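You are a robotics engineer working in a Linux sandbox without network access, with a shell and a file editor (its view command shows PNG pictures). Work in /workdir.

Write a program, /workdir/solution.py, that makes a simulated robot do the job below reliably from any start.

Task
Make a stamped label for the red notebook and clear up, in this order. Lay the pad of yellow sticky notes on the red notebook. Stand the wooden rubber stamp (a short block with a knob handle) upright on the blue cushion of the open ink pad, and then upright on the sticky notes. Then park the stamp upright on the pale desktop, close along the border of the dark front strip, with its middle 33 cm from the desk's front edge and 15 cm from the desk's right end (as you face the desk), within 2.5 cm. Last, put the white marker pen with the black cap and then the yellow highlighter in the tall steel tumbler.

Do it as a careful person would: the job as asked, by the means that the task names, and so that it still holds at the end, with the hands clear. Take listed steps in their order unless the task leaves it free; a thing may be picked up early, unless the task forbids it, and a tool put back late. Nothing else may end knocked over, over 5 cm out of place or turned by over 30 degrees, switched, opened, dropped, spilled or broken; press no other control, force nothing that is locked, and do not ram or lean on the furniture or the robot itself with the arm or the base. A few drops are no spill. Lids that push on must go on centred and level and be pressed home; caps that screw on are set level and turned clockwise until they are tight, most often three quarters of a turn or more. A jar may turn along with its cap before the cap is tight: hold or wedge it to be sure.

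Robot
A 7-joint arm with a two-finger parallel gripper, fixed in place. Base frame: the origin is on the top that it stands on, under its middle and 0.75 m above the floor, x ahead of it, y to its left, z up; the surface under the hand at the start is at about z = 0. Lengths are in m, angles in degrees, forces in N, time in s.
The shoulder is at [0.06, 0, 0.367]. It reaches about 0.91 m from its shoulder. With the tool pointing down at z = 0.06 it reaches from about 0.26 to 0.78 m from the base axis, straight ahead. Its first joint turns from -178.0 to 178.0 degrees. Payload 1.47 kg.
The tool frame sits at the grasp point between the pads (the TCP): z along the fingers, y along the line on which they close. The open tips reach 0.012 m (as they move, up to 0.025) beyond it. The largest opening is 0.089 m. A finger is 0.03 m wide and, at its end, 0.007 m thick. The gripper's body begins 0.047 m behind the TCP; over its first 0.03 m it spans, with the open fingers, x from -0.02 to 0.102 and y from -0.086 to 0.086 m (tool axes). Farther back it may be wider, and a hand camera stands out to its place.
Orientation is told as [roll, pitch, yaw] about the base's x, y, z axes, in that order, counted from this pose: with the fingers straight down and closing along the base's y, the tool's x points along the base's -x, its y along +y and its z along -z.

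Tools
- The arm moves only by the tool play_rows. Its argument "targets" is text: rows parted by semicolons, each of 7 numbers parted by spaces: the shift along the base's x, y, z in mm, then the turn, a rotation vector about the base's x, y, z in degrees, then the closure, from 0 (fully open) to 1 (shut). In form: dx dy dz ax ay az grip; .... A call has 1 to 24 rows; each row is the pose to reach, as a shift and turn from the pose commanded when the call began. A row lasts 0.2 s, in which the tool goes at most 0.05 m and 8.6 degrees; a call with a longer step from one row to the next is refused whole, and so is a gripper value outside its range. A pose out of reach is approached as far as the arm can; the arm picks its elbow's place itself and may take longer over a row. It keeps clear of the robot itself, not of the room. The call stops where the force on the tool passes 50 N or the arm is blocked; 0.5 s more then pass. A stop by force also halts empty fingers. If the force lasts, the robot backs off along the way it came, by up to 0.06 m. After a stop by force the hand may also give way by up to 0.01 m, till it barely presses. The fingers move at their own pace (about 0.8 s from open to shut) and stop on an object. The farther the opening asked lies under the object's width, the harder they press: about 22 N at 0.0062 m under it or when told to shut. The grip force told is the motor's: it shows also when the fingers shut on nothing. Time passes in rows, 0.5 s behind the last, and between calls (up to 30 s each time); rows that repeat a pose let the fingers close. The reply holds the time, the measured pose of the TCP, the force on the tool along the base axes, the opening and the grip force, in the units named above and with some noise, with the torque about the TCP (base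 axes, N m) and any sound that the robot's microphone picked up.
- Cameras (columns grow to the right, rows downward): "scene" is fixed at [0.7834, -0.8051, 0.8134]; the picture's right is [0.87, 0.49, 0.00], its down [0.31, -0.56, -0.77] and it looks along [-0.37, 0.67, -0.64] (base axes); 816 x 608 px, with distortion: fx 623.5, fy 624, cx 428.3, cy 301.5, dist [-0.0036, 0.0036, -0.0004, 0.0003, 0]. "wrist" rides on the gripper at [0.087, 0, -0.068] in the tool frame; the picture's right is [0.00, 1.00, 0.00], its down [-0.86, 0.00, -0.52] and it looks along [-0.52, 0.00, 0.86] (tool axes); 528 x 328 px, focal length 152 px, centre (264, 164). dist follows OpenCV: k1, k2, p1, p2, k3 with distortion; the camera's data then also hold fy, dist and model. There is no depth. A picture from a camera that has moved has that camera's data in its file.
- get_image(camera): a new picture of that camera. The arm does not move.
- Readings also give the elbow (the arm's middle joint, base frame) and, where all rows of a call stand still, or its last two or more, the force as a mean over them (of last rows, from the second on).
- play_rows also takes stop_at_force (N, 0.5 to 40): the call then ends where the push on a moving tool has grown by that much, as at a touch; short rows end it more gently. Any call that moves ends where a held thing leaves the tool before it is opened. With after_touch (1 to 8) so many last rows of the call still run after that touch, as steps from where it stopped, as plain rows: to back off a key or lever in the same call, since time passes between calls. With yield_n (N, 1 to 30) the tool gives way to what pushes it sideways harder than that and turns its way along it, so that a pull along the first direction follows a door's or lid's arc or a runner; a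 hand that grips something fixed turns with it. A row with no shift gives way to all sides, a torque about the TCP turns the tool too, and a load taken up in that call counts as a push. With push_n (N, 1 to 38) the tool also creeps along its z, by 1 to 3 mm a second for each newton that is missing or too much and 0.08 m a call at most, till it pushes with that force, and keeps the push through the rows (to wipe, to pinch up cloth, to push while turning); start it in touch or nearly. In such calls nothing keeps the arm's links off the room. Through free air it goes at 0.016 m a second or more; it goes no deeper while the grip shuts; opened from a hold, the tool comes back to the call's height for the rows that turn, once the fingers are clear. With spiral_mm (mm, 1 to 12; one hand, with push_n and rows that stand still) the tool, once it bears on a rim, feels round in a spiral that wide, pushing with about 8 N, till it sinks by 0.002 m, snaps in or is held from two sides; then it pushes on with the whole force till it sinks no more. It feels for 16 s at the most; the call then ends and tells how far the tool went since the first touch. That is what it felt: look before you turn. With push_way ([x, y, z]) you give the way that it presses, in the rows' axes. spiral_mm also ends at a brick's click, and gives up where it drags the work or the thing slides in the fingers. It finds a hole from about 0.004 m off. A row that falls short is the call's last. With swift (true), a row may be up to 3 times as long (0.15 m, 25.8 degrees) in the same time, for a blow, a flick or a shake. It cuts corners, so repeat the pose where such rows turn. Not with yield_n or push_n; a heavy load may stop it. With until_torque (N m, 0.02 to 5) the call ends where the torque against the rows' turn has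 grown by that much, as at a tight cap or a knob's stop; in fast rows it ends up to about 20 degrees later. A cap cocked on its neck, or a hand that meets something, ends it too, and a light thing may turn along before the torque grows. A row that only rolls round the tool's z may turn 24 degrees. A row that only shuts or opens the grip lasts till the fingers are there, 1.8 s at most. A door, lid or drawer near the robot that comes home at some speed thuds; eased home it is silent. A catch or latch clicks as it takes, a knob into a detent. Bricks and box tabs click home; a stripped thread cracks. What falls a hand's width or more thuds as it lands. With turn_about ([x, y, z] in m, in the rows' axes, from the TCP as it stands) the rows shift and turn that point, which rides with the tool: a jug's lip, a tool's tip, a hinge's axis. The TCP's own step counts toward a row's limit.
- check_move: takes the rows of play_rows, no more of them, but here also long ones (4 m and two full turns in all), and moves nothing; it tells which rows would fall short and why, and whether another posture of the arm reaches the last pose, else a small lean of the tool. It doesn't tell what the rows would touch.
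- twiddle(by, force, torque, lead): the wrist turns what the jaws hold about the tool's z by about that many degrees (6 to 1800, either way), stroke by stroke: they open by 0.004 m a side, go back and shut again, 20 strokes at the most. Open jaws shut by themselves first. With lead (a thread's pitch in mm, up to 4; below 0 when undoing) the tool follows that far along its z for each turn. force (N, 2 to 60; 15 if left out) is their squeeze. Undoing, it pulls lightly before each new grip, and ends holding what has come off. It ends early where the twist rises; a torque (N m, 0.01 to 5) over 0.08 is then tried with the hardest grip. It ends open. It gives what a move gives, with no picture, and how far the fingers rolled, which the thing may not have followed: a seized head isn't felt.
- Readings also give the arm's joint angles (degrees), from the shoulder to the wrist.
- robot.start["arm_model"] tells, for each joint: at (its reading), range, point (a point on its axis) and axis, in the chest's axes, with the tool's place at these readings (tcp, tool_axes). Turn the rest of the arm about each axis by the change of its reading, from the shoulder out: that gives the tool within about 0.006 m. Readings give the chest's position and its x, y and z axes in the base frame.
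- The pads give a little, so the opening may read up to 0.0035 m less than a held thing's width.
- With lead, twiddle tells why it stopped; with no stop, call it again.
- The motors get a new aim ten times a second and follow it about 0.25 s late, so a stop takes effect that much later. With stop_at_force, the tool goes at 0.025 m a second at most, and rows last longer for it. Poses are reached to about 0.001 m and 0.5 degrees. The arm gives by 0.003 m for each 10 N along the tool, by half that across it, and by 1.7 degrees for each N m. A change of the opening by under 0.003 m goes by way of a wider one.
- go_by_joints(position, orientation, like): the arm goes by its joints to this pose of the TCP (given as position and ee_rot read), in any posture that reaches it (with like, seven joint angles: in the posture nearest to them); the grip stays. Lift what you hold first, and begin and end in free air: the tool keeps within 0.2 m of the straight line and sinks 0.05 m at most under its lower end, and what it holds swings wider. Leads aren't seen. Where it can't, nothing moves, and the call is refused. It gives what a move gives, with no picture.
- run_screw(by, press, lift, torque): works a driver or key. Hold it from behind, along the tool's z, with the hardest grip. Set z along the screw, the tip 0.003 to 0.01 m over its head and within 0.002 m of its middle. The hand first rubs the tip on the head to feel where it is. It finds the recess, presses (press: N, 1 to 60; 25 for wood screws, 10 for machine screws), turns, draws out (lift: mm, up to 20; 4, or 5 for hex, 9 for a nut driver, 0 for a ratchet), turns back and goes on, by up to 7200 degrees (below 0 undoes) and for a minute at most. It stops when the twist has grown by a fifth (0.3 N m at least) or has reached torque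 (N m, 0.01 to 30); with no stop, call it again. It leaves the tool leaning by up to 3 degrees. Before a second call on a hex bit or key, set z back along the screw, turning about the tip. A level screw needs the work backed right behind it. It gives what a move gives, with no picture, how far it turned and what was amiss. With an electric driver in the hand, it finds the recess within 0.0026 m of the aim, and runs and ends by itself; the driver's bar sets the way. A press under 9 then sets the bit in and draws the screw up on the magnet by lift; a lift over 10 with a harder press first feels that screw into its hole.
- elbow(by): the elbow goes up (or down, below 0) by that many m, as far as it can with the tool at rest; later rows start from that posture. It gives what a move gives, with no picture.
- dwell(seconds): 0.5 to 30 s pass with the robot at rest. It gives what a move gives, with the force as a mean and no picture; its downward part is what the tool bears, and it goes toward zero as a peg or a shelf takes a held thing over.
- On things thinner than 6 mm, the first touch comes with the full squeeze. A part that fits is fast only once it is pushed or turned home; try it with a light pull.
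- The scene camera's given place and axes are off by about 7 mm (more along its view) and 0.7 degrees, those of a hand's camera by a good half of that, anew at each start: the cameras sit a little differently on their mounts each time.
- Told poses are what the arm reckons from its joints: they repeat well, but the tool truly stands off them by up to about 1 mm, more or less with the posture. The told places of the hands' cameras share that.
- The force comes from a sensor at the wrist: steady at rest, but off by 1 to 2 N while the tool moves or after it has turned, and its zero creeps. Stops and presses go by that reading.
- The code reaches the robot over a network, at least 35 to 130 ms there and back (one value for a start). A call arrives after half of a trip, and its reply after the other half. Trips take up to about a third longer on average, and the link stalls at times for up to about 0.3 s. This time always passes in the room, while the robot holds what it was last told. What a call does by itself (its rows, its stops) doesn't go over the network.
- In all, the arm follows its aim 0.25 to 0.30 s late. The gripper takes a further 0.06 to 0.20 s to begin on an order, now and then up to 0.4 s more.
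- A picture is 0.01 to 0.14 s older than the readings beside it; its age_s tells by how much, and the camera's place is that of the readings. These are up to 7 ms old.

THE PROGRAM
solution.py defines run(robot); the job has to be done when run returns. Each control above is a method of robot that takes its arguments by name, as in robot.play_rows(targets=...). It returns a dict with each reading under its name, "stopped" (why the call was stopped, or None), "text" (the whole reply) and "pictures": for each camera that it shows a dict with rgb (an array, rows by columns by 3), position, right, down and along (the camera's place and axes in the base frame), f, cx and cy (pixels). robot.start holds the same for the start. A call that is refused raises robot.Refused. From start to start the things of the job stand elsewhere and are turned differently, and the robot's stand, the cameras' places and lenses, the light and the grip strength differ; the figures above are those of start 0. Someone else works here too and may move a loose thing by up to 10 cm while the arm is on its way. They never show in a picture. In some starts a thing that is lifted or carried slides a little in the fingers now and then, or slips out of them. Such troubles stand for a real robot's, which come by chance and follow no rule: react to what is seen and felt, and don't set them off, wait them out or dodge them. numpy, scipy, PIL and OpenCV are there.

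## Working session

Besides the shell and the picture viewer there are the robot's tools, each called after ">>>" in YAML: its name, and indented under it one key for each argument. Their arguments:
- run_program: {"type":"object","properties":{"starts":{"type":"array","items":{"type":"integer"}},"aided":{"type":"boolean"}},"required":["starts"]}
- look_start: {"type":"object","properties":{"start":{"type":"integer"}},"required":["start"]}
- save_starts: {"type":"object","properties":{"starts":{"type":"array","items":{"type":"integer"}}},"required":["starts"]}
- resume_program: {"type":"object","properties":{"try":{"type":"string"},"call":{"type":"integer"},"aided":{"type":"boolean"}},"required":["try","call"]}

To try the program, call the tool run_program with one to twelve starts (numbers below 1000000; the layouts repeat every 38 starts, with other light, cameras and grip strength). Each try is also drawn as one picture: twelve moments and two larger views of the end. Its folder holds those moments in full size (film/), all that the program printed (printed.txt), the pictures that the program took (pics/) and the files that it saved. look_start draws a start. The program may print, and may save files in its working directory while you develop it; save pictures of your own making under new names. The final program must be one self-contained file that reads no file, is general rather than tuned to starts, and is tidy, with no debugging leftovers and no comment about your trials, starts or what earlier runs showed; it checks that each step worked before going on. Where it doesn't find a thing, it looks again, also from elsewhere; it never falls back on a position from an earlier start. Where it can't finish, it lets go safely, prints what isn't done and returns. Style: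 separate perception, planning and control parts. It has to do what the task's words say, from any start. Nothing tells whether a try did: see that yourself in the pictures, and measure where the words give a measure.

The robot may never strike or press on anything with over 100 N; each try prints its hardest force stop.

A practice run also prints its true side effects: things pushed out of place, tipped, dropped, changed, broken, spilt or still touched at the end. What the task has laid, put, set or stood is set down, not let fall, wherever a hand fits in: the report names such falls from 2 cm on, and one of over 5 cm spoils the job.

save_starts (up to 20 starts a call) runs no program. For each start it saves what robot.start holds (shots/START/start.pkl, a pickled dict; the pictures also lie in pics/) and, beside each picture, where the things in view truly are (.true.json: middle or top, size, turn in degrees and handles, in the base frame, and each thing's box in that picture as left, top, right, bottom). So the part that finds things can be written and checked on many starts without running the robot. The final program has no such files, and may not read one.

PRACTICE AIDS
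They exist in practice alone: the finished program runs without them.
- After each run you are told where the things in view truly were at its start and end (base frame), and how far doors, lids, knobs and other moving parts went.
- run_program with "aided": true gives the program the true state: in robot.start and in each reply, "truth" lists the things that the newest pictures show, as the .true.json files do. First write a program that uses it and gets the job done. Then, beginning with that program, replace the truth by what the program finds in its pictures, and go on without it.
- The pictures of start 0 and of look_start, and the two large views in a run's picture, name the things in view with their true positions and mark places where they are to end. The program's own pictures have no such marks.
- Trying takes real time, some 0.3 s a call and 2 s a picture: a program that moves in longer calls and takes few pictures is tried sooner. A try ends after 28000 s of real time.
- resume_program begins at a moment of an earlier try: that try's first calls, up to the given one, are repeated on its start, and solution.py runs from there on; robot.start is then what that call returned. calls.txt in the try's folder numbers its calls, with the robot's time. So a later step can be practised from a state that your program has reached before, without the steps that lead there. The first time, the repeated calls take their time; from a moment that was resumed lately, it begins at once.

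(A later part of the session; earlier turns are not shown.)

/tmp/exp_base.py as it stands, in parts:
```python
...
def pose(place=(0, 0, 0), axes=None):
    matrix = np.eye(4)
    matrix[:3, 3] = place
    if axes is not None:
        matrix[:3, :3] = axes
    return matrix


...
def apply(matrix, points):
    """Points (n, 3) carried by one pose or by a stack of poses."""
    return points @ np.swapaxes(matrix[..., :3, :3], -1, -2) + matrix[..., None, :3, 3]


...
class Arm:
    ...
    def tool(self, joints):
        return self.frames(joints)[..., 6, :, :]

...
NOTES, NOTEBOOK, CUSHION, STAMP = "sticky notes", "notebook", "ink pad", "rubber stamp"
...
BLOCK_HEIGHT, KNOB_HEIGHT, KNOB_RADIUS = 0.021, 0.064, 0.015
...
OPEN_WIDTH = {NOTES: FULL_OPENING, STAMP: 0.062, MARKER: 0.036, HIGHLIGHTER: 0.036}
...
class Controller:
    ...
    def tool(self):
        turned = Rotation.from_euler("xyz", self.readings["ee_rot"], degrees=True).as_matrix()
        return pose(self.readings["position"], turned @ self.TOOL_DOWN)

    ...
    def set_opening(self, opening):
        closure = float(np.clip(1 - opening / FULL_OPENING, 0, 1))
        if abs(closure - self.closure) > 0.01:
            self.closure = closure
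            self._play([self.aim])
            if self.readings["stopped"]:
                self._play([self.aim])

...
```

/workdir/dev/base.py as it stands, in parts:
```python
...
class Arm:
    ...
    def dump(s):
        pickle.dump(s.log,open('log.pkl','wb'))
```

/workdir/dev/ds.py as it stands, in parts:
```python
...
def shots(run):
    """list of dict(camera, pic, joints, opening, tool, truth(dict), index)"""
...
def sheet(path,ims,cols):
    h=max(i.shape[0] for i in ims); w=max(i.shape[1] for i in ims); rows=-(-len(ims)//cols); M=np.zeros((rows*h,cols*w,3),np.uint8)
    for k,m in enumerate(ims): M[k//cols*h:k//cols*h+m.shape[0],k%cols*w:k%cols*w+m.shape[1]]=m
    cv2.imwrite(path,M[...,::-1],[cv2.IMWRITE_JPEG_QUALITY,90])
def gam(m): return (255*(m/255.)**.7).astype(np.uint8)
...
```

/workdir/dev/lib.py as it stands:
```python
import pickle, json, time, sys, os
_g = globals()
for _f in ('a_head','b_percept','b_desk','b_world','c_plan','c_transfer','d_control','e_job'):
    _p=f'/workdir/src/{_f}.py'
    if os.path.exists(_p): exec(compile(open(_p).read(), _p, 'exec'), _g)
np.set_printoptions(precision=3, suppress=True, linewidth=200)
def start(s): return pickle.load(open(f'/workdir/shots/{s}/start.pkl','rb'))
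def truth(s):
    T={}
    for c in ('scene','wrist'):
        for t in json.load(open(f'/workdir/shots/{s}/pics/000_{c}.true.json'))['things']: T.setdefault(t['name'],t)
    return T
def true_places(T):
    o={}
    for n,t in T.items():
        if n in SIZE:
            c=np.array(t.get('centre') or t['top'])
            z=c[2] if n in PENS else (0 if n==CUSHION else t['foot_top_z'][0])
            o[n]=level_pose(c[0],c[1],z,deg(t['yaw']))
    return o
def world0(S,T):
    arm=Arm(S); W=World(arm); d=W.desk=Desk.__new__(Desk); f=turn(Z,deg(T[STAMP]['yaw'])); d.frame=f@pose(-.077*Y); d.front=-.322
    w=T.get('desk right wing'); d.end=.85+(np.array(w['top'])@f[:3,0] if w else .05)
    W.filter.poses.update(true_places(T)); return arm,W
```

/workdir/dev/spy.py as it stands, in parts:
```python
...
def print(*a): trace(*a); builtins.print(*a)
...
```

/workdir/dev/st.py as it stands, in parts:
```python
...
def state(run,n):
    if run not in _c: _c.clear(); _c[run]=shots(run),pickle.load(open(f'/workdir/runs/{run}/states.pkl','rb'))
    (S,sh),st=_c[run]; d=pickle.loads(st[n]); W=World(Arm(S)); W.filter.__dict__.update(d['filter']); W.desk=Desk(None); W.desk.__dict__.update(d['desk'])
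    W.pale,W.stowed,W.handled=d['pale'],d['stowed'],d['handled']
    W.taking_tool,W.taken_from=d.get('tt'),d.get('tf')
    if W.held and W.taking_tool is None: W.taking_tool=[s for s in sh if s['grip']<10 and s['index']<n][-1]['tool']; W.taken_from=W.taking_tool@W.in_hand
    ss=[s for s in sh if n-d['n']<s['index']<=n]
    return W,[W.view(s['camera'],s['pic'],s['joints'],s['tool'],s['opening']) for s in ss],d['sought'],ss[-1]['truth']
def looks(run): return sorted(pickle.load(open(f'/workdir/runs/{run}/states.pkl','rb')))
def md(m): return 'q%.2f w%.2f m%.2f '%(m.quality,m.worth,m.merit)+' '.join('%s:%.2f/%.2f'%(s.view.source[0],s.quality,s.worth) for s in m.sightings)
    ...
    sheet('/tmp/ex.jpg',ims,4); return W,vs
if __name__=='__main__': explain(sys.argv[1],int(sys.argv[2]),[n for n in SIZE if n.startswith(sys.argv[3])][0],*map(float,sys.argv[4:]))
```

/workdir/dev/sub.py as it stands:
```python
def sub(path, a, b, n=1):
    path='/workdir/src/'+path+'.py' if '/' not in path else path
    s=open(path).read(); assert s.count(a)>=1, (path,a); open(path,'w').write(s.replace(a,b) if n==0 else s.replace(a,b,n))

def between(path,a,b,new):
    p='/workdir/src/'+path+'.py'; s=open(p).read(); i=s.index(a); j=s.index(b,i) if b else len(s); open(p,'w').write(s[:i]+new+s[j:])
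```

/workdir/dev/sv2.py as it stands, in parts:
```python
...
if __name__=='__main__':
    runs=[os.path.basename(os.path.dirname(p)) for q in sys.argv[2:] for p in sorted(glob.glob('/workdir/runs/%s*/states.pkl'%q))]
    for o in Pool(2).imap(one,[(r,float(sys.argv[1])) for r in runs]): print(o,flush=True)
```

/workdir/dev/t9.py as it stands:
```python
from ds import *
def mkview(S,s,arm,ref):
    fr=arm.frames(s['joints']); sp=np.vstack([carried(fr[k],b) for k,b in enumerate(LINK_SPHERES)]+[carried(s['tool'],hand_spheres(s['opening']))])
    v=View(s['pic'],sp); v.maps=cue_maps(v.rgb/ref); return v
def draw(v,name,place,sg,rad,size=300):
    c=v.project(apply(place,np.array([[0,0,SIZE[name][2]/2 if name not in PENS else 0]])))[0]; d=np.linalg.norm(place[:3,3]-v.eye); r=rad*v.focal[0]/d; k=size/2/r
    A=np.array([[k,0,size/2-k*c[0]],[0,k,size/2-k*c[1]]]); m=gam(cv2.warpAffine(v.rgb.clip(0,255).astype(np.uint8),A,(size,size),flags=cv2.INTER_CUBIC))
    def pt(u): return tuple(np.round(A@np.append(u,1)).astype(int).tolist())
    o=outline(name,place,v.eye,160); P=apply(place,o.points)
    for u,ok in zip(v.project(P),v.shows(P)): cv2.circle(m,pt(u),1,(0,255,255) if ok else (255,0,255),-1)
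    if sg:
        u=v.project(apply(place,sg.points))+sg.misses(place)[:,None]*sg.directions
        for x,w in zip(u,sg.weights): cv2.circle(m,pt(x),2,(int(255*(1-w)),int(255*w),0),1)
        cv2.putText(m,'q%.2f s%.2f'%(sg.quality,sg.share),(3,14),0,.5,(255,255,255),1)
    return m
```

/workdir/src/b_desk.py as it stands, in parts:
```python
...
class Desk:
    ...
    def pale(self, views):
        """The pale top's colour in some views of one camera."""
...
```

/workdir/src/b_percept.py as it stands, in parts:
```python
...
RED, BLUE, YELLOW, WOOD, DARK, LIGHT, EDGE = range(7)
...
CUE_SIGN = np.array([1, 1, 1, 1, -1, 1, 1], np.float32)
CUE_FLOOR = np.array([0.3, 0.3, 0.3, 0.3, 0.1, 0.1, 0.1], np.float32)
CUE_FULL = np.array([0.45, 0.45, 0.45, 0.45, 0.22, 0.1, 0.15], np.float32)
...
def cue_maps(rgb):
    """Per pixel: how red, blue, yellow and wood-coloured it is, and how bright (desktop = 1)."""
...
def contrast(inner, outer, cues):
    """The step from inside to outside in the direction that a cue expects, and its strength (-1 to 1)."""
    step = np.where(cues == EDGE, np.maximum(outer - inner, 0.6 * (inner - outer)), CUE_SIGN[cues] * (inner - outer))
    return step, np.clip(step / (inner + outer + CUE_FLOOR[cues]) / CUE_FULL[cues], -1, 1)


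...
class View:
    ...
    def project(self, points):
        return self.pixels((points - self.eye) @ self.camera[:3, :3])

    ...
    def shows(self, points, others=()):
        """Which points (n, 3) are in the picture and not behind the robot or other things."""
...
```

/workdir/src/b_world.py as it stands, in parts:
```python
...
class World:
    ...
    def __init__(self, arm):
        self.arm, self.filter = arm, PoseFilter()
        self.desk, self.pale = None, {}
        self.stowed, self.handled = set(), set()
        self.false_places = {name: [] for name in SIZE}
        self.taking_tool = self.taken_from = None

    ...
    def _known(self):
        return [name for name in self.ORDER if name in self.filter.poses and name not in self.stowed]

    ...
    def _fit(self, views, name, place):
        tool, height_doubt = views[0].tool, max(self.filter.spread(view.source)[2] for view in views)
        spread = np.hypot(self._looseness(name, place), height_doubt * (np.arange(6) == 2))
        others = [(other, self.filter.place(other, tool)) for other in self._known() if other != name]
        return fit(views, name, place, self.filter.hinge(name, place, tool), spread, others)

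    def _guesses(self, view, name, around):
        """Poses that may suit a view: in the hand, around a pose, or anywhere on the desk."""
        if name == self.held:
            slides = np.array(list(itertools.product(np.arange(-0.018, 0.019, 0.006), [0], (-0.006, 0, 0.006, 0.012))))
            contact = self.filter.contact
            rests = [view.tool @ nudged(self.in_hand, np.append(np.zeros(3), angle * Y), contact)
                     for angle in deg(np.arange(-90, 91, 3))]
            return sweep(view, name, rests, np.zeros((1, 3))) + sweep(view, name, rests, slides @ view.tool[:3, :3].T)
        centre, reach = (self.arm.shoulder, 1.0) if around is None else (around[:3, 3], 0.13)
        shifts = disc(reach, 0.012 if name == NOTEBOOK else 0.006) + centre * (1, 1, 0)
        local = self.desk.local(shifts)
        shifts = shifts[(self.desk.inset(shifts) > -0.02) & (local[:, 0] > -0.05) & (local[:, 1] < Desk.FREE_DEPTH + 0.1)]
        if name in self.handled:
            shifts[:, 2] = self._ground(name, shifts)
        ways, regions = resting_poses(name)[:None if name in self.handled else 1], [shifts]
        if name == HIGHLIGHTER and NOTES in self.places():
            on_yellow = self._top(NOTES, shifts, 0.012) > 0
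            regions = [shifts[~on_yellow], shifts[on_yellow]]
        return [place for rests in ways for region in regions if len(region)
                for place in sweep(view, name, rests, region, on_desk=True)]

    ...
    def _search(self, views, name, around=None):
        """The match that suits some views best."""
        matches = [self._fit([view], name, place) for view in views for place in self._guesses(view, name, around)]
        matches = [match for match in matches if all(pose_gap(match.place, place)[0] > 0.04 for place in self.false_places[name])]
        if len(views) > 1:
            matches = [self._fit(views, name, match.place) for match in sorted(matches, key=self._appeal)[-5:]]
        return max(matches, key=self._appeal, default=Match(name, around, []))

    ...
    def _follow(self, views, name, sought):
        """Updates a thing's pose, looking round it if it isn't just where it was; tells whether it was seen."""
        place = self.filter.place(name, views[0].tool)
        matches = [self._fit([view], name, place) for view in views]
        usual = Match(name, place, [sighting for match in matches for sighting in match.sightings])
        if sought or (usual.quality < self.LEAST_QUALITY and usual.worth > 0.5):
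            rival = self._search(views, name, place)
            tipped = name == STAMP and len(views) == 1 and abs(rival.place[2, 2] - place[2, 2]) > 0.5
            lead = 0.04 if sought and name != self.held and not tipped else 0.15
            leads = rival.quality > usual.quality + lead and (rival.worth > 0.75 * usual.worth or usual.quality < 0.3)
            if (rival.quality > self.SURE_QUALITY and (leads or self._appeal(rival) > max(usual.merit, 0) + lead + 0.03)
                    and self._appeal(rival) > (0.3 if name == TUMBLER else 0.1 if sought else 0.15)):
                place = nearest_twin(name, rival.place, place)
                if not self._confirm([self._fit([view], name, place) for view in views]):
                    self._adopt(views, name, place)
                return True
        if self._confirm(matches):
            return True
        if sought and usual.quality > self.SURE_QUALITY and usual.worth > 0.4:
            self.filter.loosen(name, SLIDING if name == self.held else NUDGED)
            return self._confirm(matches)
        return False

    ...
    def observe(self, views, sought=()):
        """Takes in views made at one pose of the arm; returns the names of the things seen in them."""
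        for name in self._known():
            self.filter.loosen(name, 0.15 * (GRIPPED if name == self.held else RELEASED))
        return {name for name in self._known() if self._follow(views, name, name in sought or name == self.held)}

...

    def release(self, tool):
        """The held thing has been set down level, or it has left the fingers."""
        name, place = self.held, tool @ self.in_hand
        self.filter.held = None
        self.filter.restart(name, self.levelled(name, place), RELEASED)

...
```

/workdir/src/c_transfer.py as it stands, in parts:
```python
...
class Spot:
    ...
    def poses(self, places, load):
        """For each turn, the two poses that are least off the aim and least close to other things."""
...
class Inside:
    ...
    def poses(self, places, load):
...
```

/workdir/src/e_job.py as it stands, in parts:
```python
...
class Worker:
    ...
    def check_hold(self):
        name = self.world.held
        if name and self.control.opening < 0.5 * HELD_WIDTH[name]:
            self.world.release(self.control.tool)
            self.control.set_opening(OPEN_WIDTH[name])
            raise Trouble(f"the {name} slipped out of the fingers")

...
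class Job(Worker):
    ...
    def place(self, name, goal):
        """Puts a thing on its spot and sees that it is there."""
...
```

```bash
cd /workdir/dev; export OMP_NUM_THREADS=1 OPENBLAS_NUM_THREADS=1; python3 - <<'EOF'
from st import *
ims=[]
for n in (61,72,83,87,94):
    W,vs,sought,T=state('026_start116',n); v=vs[0]; place=W.filter.place(STAMP,v.tool); r=W._search(vs,STAMP,place)
    print(n,md(r),r.place[:3,3],T[STAMP]['centre'])
    ims.append(draw(v,STAMP,r.place,r.sightings[0],.1,300))
S,sh=shots('026_start116'); s=[s for s in sh if s['index']==63 or s['index']==62]
for x in s: ims.append(cv2.resize(gam(x['pic']['rgb']),(400,300)))
sheet('/tmp/ex.jpg',ims,4)
EOF
```

```text
61 q0.60 w0.81 m0.16 w:0.60/0.81 [0.622 0.032 0.034] [0.836, 0.035, 0.015]
72 q0.66 w0.96 m0.25 w:0.66/0.96 [0.592 0.003 0.   ] [0.836, 0.035, 0.015]
83 q0.66 w0.95 m0.25 w:0.66/0.95 [ 0.5    0.044 -0.   ] [0.836, 0.035, 0.015]
87 q0.61 w1.00 m0.21 w:0.61/1.00 [ 0.428  0.064 -0.   ] [0.836, 0.035, 0.015]
94 q0.70 w0.65 m0.20 w:0.70/0.65 [ 0.394  0.033 -0.   ] [0.836, 0.035, 0.015]
```

View /tmp/ex.jpg

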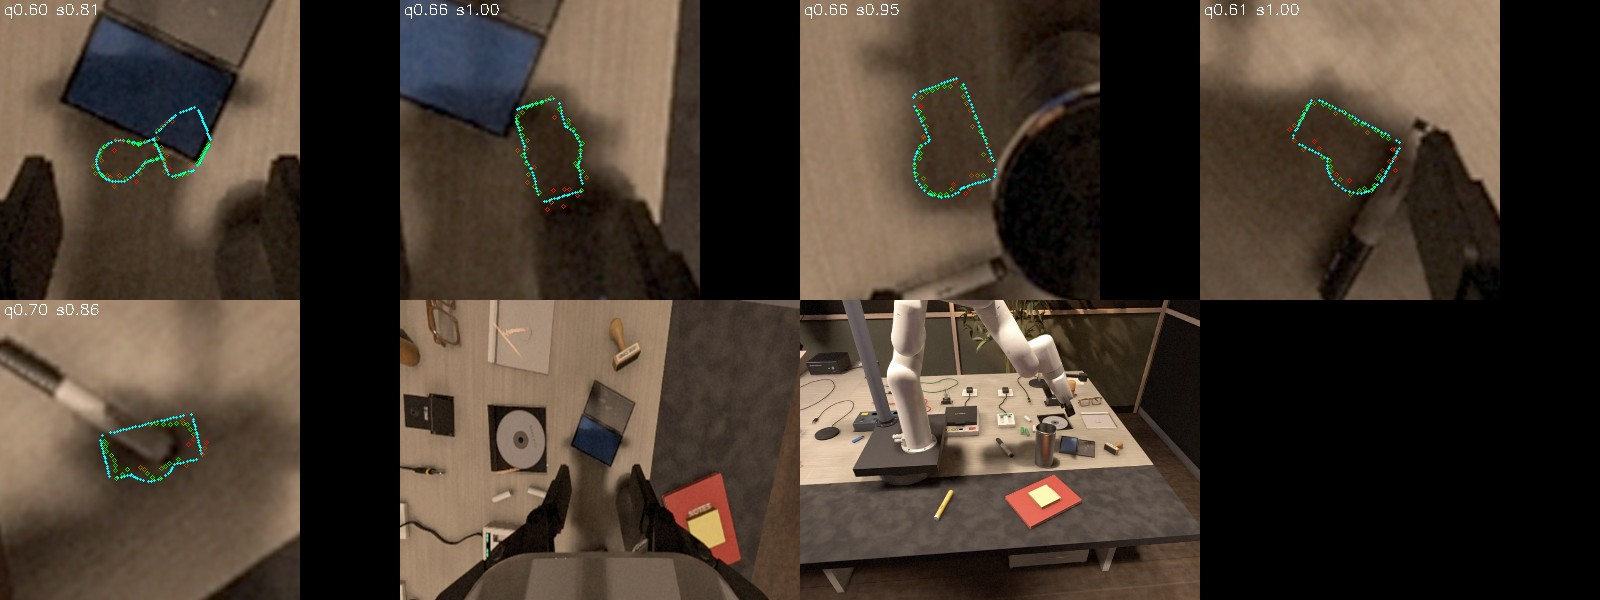

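```bash
cd /workdir/dev; export OMP_NUM_THREADS=1 OPENBLAS_NUM_THREADS=1; cat > col.py <<'EOF'
from st import *
from multiprocessing import Pool
def feats(rgb):
    logs=np.log(rgb+0.06); r,y=logs[...,0]-logs[...,1],logs[...,1]-logs[...,2]; return np.stack([rgb.mean(-1),y,r-.45*y],-1)
def one(run):
    A,B=[],[]; ns=looks(run); rng=np.random.default_rng(0)
    for n in ns[::2]:
        W,vs,sought,T=state(run,n); v=vs[0]
        if v.source!='wrist' or STAMP not in W.filter.poses: continue
        F=feats(cv2.GaussianBlur(v.rgb/W.pale['wrist'],(0,0),.7)); smp=lambda P:cv2.remap(F,v.project(P).astype(np.float32)[None],None,cv2.INTER_LINEAR)[0]
        p=W.filter.place(STAMP,v.tool); c=apply(p,np.array([[0,0,.039]]))[0]; others=[(o,W.filter.place(o,v.tool)) for o in W._known()]
        if np.linalg.norm(c-T[STAMP]['centre'])<.004 and np.linalg.norm(c-v.eye)<.35:
            P=apply(p,np.vstack([rng.uniform(-1,1,(20,3))*.007+(0,0,KNOB_HEIGHT),rng.uniform(-1,1,(20,3))*(.026,.008,.003)+(0,0,.014)])); P=P[v.shows(P,[o for o in others if o[0]!=STAMP])]
            if len(P): A.append(smp(P))
        P=apply(W.desk.frame,rng.uniform(0,1,(600,3))*(.6,.14,0)+(.25,.01,0)); 
        P=P[np.all([np.linalg.norm((P-pl[:3,3])[:,:2],axis=1)>.09 for _,pl in others],0)&(np.linalg.norm(P-v.eye,axis=1)<.4)]
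        if len(P): P=P[v.shows(P,others)]
        if len(P): B.append(smp(P))
    return run,np.vstack(A),np.vstack(B)
if __name__=='__main__':
    runs=[os.path.basename(os.path.dirname(p)) for q in ('026','025','024') for p in sorted(glob.glob('/workdir/runs/%s*/states.pkl'%q))]
    R=Pool(2).map(one,runs); pickle.dump(R,open('/tmp/col.pkl','wb')); ims=[]
    for run,A,B in R:
        M=np.full((150,200,3),255,np.uint8)
        for D,c in((B[::3],(0,0,255)),(A,(255,0,0))):
            u=np.clip(D[:,0]/1.3*200,0,199).astype(int); w=np.clip(149-(D[:,1]+.1)/.8*150,0,149).astype(int); M[w,u]=c
        for y in(.07,.23): M[int(149-(y+.1)/.8*150)]//=2
        M[:,-1]=0; M[-1]=0; cv2.putText(M,run[9:],(160,14),0,.5,(0,0,0)); ims.append(M)
    sheet('/tmp/ex.jpg',ims,7)
EOF
python3 col.py
```

```text
(no output)
```

View /tmp/ex.jpg

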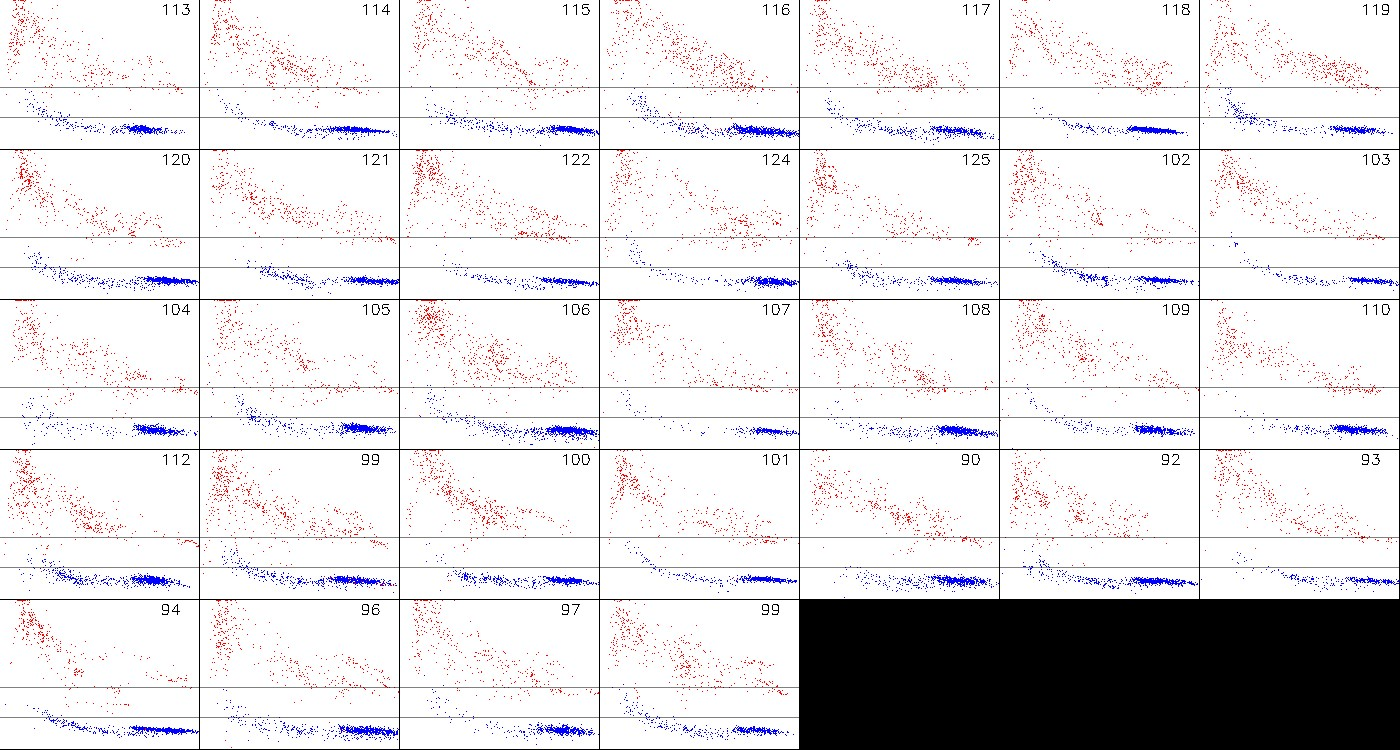

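```bash
cd /workdir/dev; export OMP_NUM_THREADS=1 OPENBLAS_NUM_THREADS=1; (python3 rg.py b2 024 025 026 > /tmp/rg_b2.txt 2>&1 &) ; sleep 5; sed -n '/^def cue_maps/,/^def contrast/p' ../src/b_percept.py | head -3; sleep 500; cat /tmp/rg_b2.txt
```

```text
def cue_maps(rgb):
    """Per pixel: how red, blue, yellow and wood-coloured it is, and how bright (desktop = 1)."""
    logs = np.log(cv2.GaussianBlur(rgb, (0, 0), 0.7) + 0.06)
1711
```

```bash
cd /workdir/dev; export OMP_NUM_THREADS=1 OPENBLAS_NUM_THREADS=1; ls -la /tmp/rg_*; pgrep -af 'rg.py|sv2.py'; sed -n '/^def cue_maps/,/^def contrast/p' ../src/b_percept.py; grep -n "0.25 else None" ../src/b_desk.py; grep -n "_calibrate" ../src/b_world.py
```

```text
-rw-r--r-- 1 agent agent 80005 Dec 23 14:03 /tmp/rg_b2.pkl
-rw-r--r-- 1 agent agent     5 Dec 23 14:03 /tmp/rg_b2.txt
-rw-r--r-- 1 agent agent 71513 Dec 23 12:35 /tmp/rg_base.pkl
-rw-r--r-- 1 agent agent 71513 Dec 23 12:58 /tmp/rg_new.pkl
-rw-r--r-- 1 agent agent     5 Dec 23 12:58 /tmp/rg_new.txt
def cue_maps(rgb):
    """Per pixel: how red, blue, yellow and wood-coloured it is, and how bright (desktop = 1)."""
    logs = np.log(cv2.GaussianBlur(rgb, (0, 0), 0.7) + 0.06)
    r, y = logs[..., 0] - logs[..., 1], logs[..., 1] - logs[..., 2]
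    orange = r - 0.45 * y
    colours = [(r - 1.2 * np.maximum(y, 0) - 0.1) / 0.35, (-y - 0.5 * r - 0.18) / 0.35,
               np.min([(y - 0.07) / 0.24, (-orange - 0.05) / 0.12, (r + 0.35) / 0.15], 0),
               np.min([(y - 0.07) / 0.16, (orange + 0.14) / 0.1, (0.27 - orange) / 0.1], 0)]
    return np.stack([*np.clip(colours, 0, 1), cv2.GaussianBlur(rgb.mean(-1), (0, 0), 0.5)])


def contrast(inner, outer, cues):
37:        return cls(frame) if growth > 0.25 else None
274:    def _calibrate(self, matches):
289:                self._calibrate(matches)
290:        self._calibrate([self._fit([view], name, self.filter.poses[name]) for view in views for name in self._known()])
```

```bash
cd /workdir/dev; export OMP_NUM_THREADS=1 OPENBLAS_NUM_THREADS=1; python3 - <<'EOF'
from sub import *
between('b_percept','def cue_maps(rgb):','def contrast(','''def cue_maps(rgb):
    """Per pixel: how red, blue, yellow and wood-coloured it is, and how bright (desktop = 1)."""
    soft = cv2.GaussianBlur(rgb, (0, 0), 0.7)
    logs = np.log(soft + 0.06)
    r, y = logs[..., 0] - logs[..., 1], logs[..., 1] - logs[..., 2]
    orange, shadow_tint = r - 0.45 * y, 0.33 * np.maximum(0.55 - soft.mean(-1), 0)
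    colours = [(r - 1.2 * np.maximum(y, 0) - 0.1) / 0.35, (-y - 0.5 * r - 0.18) / 0.35,
               np.min([(y - 0.07) / 0.24, (-orange - 0.05) / 0.12, (r + 0.35) / 0.15], 0),
               np.min([(y - shadow_tint - 0.07) / 0.16, (orange + 0.14) / 0.1, (0.27 - orange) / 0.1], 0)]
    return np.stack([*np.clip(colours, 0, 1), cv2.GaussianBlur(rgb.mean(-1), (0, 0), 0.5)])


''')
EOF
timeout 570 python3 rg.py n2 024 025 026; python3 rg.py cmp b2 n2 | cut -c1-150 | head -60
```

```text
1712
sticky notes  held=0 n=211 med 1.3 p90 2.6 >6: 1 unseen 0 | med 1.3 p90 2.5 >6: 1 unseen 0
sticky notes  held=1 n=68 med 1.3 p90 2.3 >6: 0 unseen 0 | med 1.3 p90 2.3 >6: 0 unseen 0
notebook      held=0 n=34 med 3.6 p90 5.8 >6: 4 unseen 0 | med 3.6 p90 5.8 >6: 4 unseen 0
ink pad       held=0 n=42 med 1.2 p90 30.7 >6: 6 unseen 1 | med 1.2 p90 30.8 >6: 6 unseen 1
rubber stamp  held=0 n=490 med 1.3 p90 3.3 >6: 22 unseen 4 | med 1.3 p90 3.3 >6: 18 unseen 9
rubber stamp  held=1 n=219 med 1.8 p90 3.6 >6: 9 unseen 4 | med 1.9 p90 3.7 >6: 8 unseen 5
marker pen    held=0 n=100 med 1.4 p90 2.1 >6: 0 unseen 0 | med 1.4 p90 2.1 >6: 0 unseen 0
marker pen    held=1 n=93 med 1.8 p90 2.7 >6: 0 unseen 18 | med 1.7 p90 2.7 >6: 0 unseen 18
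highlighter   held=0 n=120 med 1.7 p90 2.6 >6: 0 unseen 0 | med 1.7 p90 2.6 >6: 0 unseen 0
highlighter   held=1 n=111 med 2.1 p90 4.3 >6: 8 unseen 28 | med 2.1 p90 4.3 >6: 8 unseen 28
steel tumbler held=0 n=223 med 1.6 p90 2.7 >6: 15 unseen 3 | med 1.6 p90 2.7 >6: 15 unseen 3
024_start94 52 rubber  3 -> 7
024_start96 58 rubber  9 -> 4
025_start106 56 rubber  41 -> 37
025_start106 110 rubber  11 -> 50u
025_start112 93 rubber H 19 -> 19
025_start112 96 rubber H 19 -> 19
025_start112 116 rubber H 19 -> 19
025_start112 119 rubber H 18 -> 18
025_start99 96 rubber  106 -> 3
026_start113 141 highli H 10 -> 10
026_start113 148 highli H 10 -> 10
026_start114 78 rubber  7 -> 1
026_start116 61 rubber  233 -> 177u
026_start116 65 rubber  232 -> 238
026_start116 72 rubber  244 -> 254
026_start116 76 rubber  244 -> 244u
026_start116 83 rubber  337 -> 266
026_start116 85 rubber  338 -> 337u
026_start116 142 rubber H 1 -> 2u
026_start116 236 highli H 34 -> 34
026_start116 291 highli H 50 -> 50
026_start117 139 highli H 34 -> 34
026_start121 40 rubber  1 -> 2u
```

```bash
cd /workdir/dev; export OMP_NUM_THREADS=1 OPENBLAS_NUM_THREADS=1; python3 - <<'EOF'
from st import *
ims=[]
for run,n in (('025_start106',110),('026_start116',142),('026_start121',40),('026_start116',72)):
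    W,vs,sought,T=state(run,n); v=vs[0]; place=W.filter.place(STAMP,v.tool); u=W._fit([v],STAMP,place); r=W._search(vs,STAMP,place)
    print(run,n,'usual',md(u),'| rival',md(r),r.place[:3,3],T[STAMP]['centre'],T[STAMP].get('tilt'))
    m=max((u,r),key=lambda m:m.merit)
    ims.append(draw(v,STAMP,m.place,m.sightings[0] if m.sightings else None,.07,280))
    w=copy=type('V',(),{})(); old=v.rgb; v.rgb=np.dstack([v.maps[WOOD]*255]*3); ims.append(draw(v,STAMP,m.place,None,.07,280)); v.rgb=old
sheet('/tmp/ex.jpg',ims,4)
EOF
```

```text
025_start106 110 usual q0.11 w1.00 m-0.29 w:0.11/1.00 | rival q0.59 w0.80 m0.16 w:0.59/0.80 [0.711 0.099 0.036] [0.719, 0.148, 0.023] 76
026_start116 142 usual q0.91 w0.37 m0.19 w:0.91/0.37 | rival q0.87 w0.39 m0.18 w:0.87/0.39 [0.647 0.083 0.065] [0.648, 0.073, 0.105] 5
026_start121 40 usual q0.74 w1.00 m0.34 w:0.74/1.00 | rival q0.77 w1.00 m0.37 w:0.77/1.00 [ 0.75  -0.078 -0.   ] [0.75, -0.078, 0.039] 0
026_start116 72 usual q0.43 w0.87 m0.02 w:0.43/0.87 | rival q0.67 w0.77 m0.20 w:0.67/0.77 [ 0.552 -0.026  0.015] [0.836, 0.035, 0.015] 90
```

View /tmp/ex.jpg

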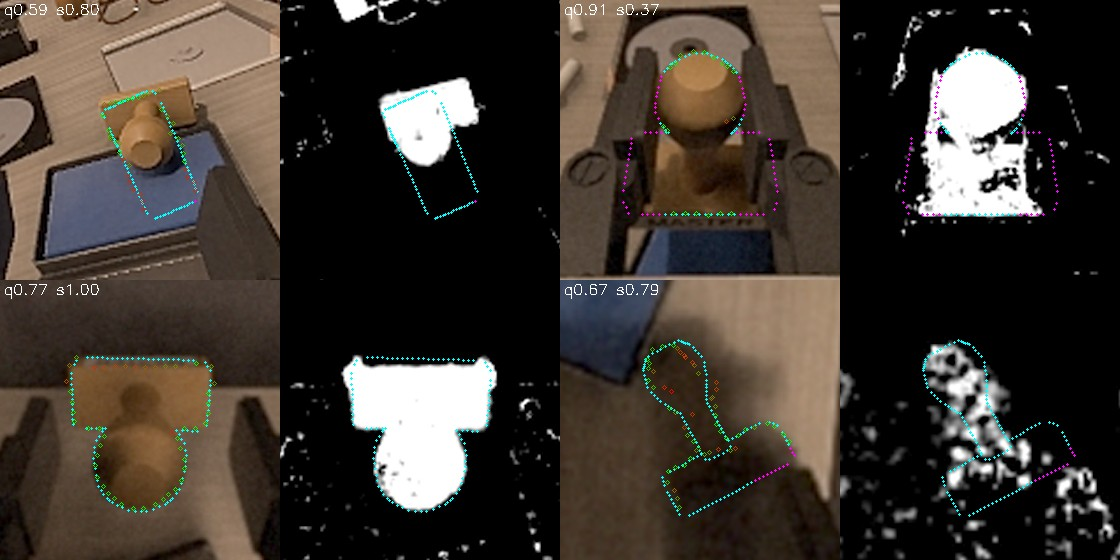

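```bash
cd /workdir/dev; export OMP_NUM_THREADS=1 OPENBLAS_NUM_THREADS=1; cat > wq.py <<'EOF'
import lib
from st import *
from multiprocessing import Pool
src=open('/workdir/src/b_percept.py').read(); src=src[src.index('def cue_maps'):src.index('def contrast')]
VAR=[(0,.3,.45),(.33,.3,.45),(.33,.8,.45),(.45,.8,.45),(.33,1.5,.35)]
def one(run):
    out=[]; ns=looks(run)
    for n in ns[1::3] if run!='026_start116' else ns[:45]:
        row=[]
        for tint,floor,full in VAR:
            exec(src.replace('0.33 *','%f *'%tint),lib.__dict__); lib.CUE_FLOOR[WOOD]=floor; lib.CUE_FULL[WOOD]=full
            W,vs,sought,T=state(run,n)
            if W.held==STAMP or STAMP not in W.filter.poses or (STAMP not in sought and run!='026_start116'): break
            v=vs[-1]; p=W.filter.poses[STAMP]; c=apply(p,np.array([[0,0,.039]]))[0]; W.handled.add(STAMP)
            t=W._fit([v],STAMP,p); ok=np.linalg.norm(c-T[STAMP]['centre'])<.006 and t.worth>.4
            fs=[W._fit([v],STAMP,g) for a in (pose(v.tool[:3,3]*(1,1,0)),) for g in W._guesses(v,STAMP,a)]
            fs=[m for m in fs if np.linalg.norm(apply(m.place,np.array([[0,0,.039]]))[0]-T[STAMP]['centre'])>.08 and m.worth>.4]
            row.append((t.quality if ok else np.nan,max([m.quality for m in fs],default=0),v.source=='scene'))
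        if len(row)==len(VAR): out.append(row)
    return out
if __name__=='__main__':
    runs=[os.path.basename(os.path.dirname(p)) for q in ('026','025') for p in sorted(glob.glob('/workdir/runs/%s*/states.pkl'%q))]
    R=np.array([r for o in Pool(2).map(one,runs) for r in o]); print(len(R))
    for k,var in enumerate(VAR):
        for sc in (0,1):
            A=R[R[:,k,2]==sc,k]; print(var,'scene' if sc else 'wrist',len(A),'true',np.nanpercentile(A[:,0],(0,3,10,50)),'false',np.percentile(A[:,1],(50,90,97,100)))
EOF
timeout 570 python3 wq.py
```

```text
126
(0, 0.3, 0.45) wrist 115 true [0.452 0.662 0.789 0.878] false [0.    0.573 0.646 0.699]
(0, 0.3, 0.45) scene 11 true [0.765 0.765 0.767 0.774] false [0.405 0.571 0.574 0.575]
(0.33, 0.3, 0.45) wrist 115 true [0.646 0.73  0.797 0.906] false [0.    0.51  0.651 0.686]
(0.33, 0.3, 0.45) scene 11 true [0.761 0.763 0.767 0.794] false [0.    0.513 0.521 0.524]
(0.33, 0.8, 0.45) wrist 115 true [0.588 0.721 0.783 0.902] false [0.    0.424 0.571 0.687]
(0.33, 0.8, 0.45) scene 11 true [0.747 0.749 0.754 0.782] false [0.    0.394 0.4   0.403]
(0.45, 0.8, 0.45) wrist 115 true [0.587 0.72  0.796 0.905] false [0.    0.383 0.564 0.629]
(0.45, 0.8, 0.45) scene 11 true [0.744 0.746 0.75  0.773] false [0.    0.    0.229 0.327]
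(0.33, 1.5, 0.35) wrist 115 true [0.624 0.714 0.767 0.895] false [0.    0.416 0.545 0.639]
(0.33, 1.5, 0.35) scene 11 true [0.743 0.745 0.75  0.778] false [0.    0.347 0.394 0.414]
```

```bash
cd /workdir/dev; export OMP_NUM_THREADS=1 OPENBLAS_NUM_THREADS=1; python3 - <<'EOF'
from sub import *
sub('b_percept','0.33 * np.maximum(0.55','0.4 * np.maximum(0.55')
sub('b_percept','CUE_FLOOR = np.array([0.3, 0.3, 0.3, 0.3, 0.1','CUE_FLOOR = np.array([0.3, 0.3, 0.3, 0.8, 0.1')
EOF
timeout 570 python3 rg.py n3 024 025 026; python3 rg.py cmp b2 n3 | cut -c1-150 | grep -v -e highli -e marker -e start112 -e tumbler -e notes -e noteb -e 'ink pad'
```

```text
1712
rubber stamp  held=0 n=490 med 1.3 p90 3.3 >6: 22 unseen 4 | med 1.4 p90 3.3 >6: 19 unseen 15
rubber stamp  held=1 n=219 med 1.8 p90 3.6 >6: 9 unseen 4 | med 2.0 p90 4.2 >6: 13 unseen 5
024_start96 58 rubber  9 -> 26
024_start99 62 rubber H 1 -> 8
025_start106 110 rubber  11 -> 50u
025_start109 58 rubber H 2 -> 10
025_start109 98 rubber H 2 -> 11
025_start99 86 rubber  25 -> 104u
026_start114 78 rubber  7 -> 1
026_start116 61 rubber  233 -> 177u
026_start116 63 rubber  233 -> 233u
026_start116 65 rubber  232 -> 233u
026_start116 72 rubber  244 -> 232u
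026_start116 74 rubber  244 -> 244u
026_start116 76 rubber  244 -> 244u
026_start116 83 rubber  337 -> 243u
026_start116 85 rubber  338 -> 337u
026_start116 142 rubber H 1 -> 2u
026_start121 40 rubber  1 -> 2u
```

```bash
cd /workdir/dev; export OMP_NUM_THREADS=1 OPENBLAS_NUM_THREADS=1; python3 - <<'EOF'
from st import *
ims=[]
for run,n in (('025_start109',58),('024_start99',62),('025_start99',86),('024_start96',58)):
    W,vs,sought,T=state(run,n); v=vs[0]; place=W.filter.place(STAMP,v.tool); u=W._fit([v],STAMP,place); r=W._search(vs,STAMP,place)
    print(run,n,'usual',md(u),'| rival',md(r),r.place[:3,3],T[STAMP]['centre'],T[STAMP].get('tilt'))
    m=max((u,r),key=lambda m:m.merit)
    ims.append(draw(v,STAMP,m.place,m.sightings[0] if m.sightings else None,.07,280))
    old=v.rgb; v.rgb=np.dstack([v.maps[WOOD]*255]*3); ims.append(draw(v,STAMP,m.place,None,.07,280)); v.rgb=old
sheet('/tmp/ex.jpg',ims,4)
EOF
```

```text
025_start109 58 usual q0.69 w0.60 m0.17 w:0.69/0.60 | rival q0.89 w0.57 m0.28 w:0.89/0.57 [0.753 0.043 0.054] [0.757, 0.054, 0.101] 2
024_start99 62 usual q0.68 w0.59 m0.17 w:0.68/0.59 | rival q0.84 w0.59 m0.26 w:0.84/0.59 [0.727 0.112 0.052] [0.736, 0.109, 0.098] 0
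025_start99 86 usual q0.00 w1.00 m-0.40 w:0.00/1.00 | rival q0.59 w0.73 m0.14 w:0.59/0.73 [ 0.559 -0.24  -0.   ] [0.553, -0.237, 0.015] 90
024_start96 58 usual q0.70 w0.75 m0.22 w:0.70/0.75 | rival q0.74 w1.00 m0.34 w:0.74/1.00 [0.656 0.199 0.038] [0.647, 0.136, 0.021] 86
```

View /tmp/ex.jpg

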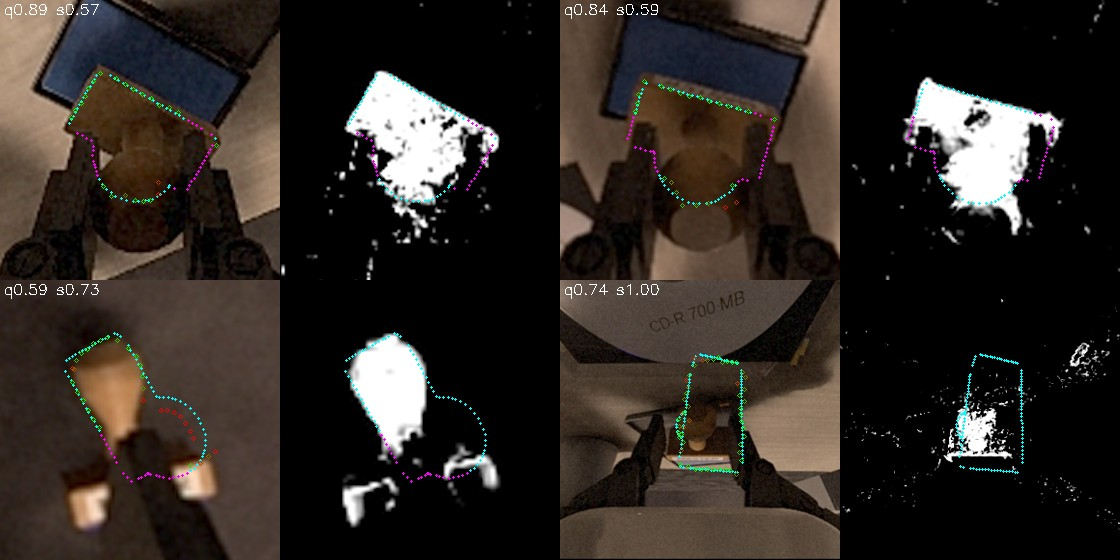

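```bash
cd /workdir/dev; export OMP_NUM_THREADS=1 OPENBLAS_NUM_THREADS=1; python3 - <<'EOF'
from sub import *
sub('b_percept','''    orange, shadow_tint = r - 0.45 * y, 0.4 * np.maximum(0.55 - soft.mean(-1), 0)
''','''    orange = r - 0.45 * y
    shadow_tint = np.interp(soft.mean(-1), (0.11, 0.2, 0.55), (0, 0.13, 0)).astype(np.float32)
''')
EOF
timeout 570 python3 rg.py n4 024 025 026; python3 rg.py cmp b2 n4 | cut -c1-150 | grep -v -e highli -e marker -e start112 -e tumbler -e notes -e noteb -e 'ink pad'
```

```text
1712
rubber stamp  held=0 n=490 med 1.3 p90 3.3 >6: 22 unseen 4 | med 1.4 p90 3.2 >6: 19 unseen 9
rubber stamp  held=1 n=219 med 1.8 p90 3.6 >6: 9 unseen 4 | med 1.9 p90 3.8 >6: 8 unseen 5
024_start100 49 rubber  1 -> 1u
024_start94 94 rubber H 1 -> 5
024_start96 58 rubber  9 -> 26
025_start106 47 rubber  6 -> 2
025_start106 110 rubber  11 -> 50u
025_start106 114 rubber  8 -> 22
026_start114 78 rubber  7 -> 1
026_start116 61 rubber  233 -> 177u
026_start116 63 rubber  233 -> 233u
026_start116 65 rubber  232 -> 258
026_start116 72 rubber  244 -> 269
026_start116 76 rubber  244 -> 244u
026_start116 83 rubber  337 -> 280
026_start116 85 rubber  338 -> 337u
026_start116 142 rubber H 1 -> 2u
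026_start119 40 rubber  1u -> 1
```

```bash
cd /workdir/dev; export OMP_NUM_THREADS=1 OPENBLAS_NUM_THREADS=1; python3 - <<'EOF'
from sub import *
sub('b_world','self.taking_tool = self.taken_from = None','self.taking_tool = self.taken_from = self.dropped = None')
sub('b_world','''        centre, reach = (self.arm.shoulder, 1.0) if around is None else (around[:3, 3], 0.13)
''','''        centre, reach = (self.arm.shoulder, 1.0) if around is None else (around[:3, 3], 0.35 if name == self.dropped else 0.13)
''')
sub('b_world','usual.quality > self.SURE_QUALITY and usual.worth > 0.4:','usual.quality > self.SURE_QUALITY and usual.worth > 0.3:')
sub('b_world','''    def release(self, tool):
        """The held thing has been set down level, or it has left the fingers."""
        name, place = self.held, tool @ self.in_hand
        self.filter.held = None
''','''    def release(self, tool, dropped=False):
        """The held thing has been set down level, or it has dropped and may have gone far."""
        name, place = self.held, tool @ self.in_hand
        self.filter.held, self.dropped = None, name if dropped else None
''')
sub('e_job','''            self.world.release(self.control.tool)
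            self.control.set_opening(OPEN_WIDTH[name])''','''            self.world.release(self.control.tool, dropped=True)
            self.control.set_opening(OPEN_WIDTH[name])''')
from st import *
EOF
python3 - <<'EOF'
from st import *
W,vs,sought,T=state('026_start116',61); W.dropped=STAMP; t=time.process_time(); print(W.observe(vs,sought),W.filter.poses[STAMP][:3,3],T[STAMP]['centre'],time.process_time()-t)
for k,v in truth(9).items(): print(k,v.get('centre') or v.get('top'),v['yaw'])
EOF
cat p1.py | head -30
```

```text
{'steel tumbler', 'sticky notes', 'rubber stamp', 'notebook', 'ink pad'} [0.799 0.013 0.015] [0.836, 0.035, 0.015] 1.069123051
sticky notes [0.82, -0.206, 0.005] -128.0
notebook [0.622, -0.32, 0.007] -82.0
rubber stamp [0.957, -0.023, 0.039] 0.0
ink pad [0.769, 0.009, 0.014] 109.0
desk right wing [0.2, 0.02, 0.0] 0.0
marker pen [0.254, -0.047, 0.009] 35.0
steel tumbler [0.443, 0.112, 0.08] 32.0
highlighter [0.588, -0.161, 0.009] -41.0
from lib import *
def desc(st):
    z=st.tool[:3,2]; return 't%2.0f'%np.degrees(np.arccos(min(1,-z[2])))+('f' if st.tool[2,0]<-.05 else ' ')
def goals(arm,W):
    on={n:pose(SIZE[n][2]*Z) for n in (NOTEBOOK,CUSHION,NOTES)}; side=arm.outward(W.places()[TUMBLER][:3,3])
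    return ((NOTES,Spot(NOTEBOOK,on[NOTEBOOK],.015,.035,np.pi/2)),(STAMP,Spot(CUSHION,on[CUSHION],.005,.015,np.pi,1.)),(STAMP,Spot(NOTES,on[NOTES],.005,.018,np.pi/2)),
       (STAMP,Spot(None,W.desk.parking(),.006,.012,np.pi,2.)),(MARKER,Inside(.135,side,-.007,.015)),(HIGHLIGHTER,Inside(.122,side+deg(130),.018,.017)))
if __name__=='__main__':
  for s in map(int,sys.argv[1:]) if len(sys.argv)>1 else range(38):
    S=start(s); T=truth(s); arm,W=world0(S,T); P=TransferPlanner(arm,W); out=[]; t0=time.time(); q=deg(S['joint angles']); p=W.filter.poses
    for name,g in goals(arm,W):
        r=None
        for k,(a,b,c) in zip(range(6),P.transfers(name,g)):
            ih=gripped(name,p[name],a.tool,a.exit_opening)[0]
            r1=P.route(q,a.entry_joints,Load(a.entry_opening),P.obstacles()); r2=r1 and P.route(a.exit_joints,b.entry_joints,Load(HELD_WIDTH[name],name,ih),P.obstacles(name))
            if r2: r=1; break
        if r is None:
            out.append('--NONE%s-- '%('(pull %s)'%bool(next(P.pulls(name),None)) if name==NOTES else ''))
            if name in PENS: W.stowed.add(name)
            else: p[name]=g.frame(W.places())
            continue
        q=b.exit_joints; p[name]=b.tool@ih; x=''
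        if name in PENS: x='d%2.0f'%(1000*(p[name][2,3]-SIZE[name][0]/2-.007)); W.stowed.add(name)
        x+=' o%.0f'%(1000*a.entry_opening) if a.entry_opening!=OPEN_WIDTH[name] else ''
        out.append('%s>%s%4.1f %s%s%s%s'%(desc(a),desc(b),c,len(r1),len(r2),'!%d'%k if k else '',x))
    print('%2d'%s,'|'.join(out),'%.0fs'%(time.time()-t0),flush=True)
```

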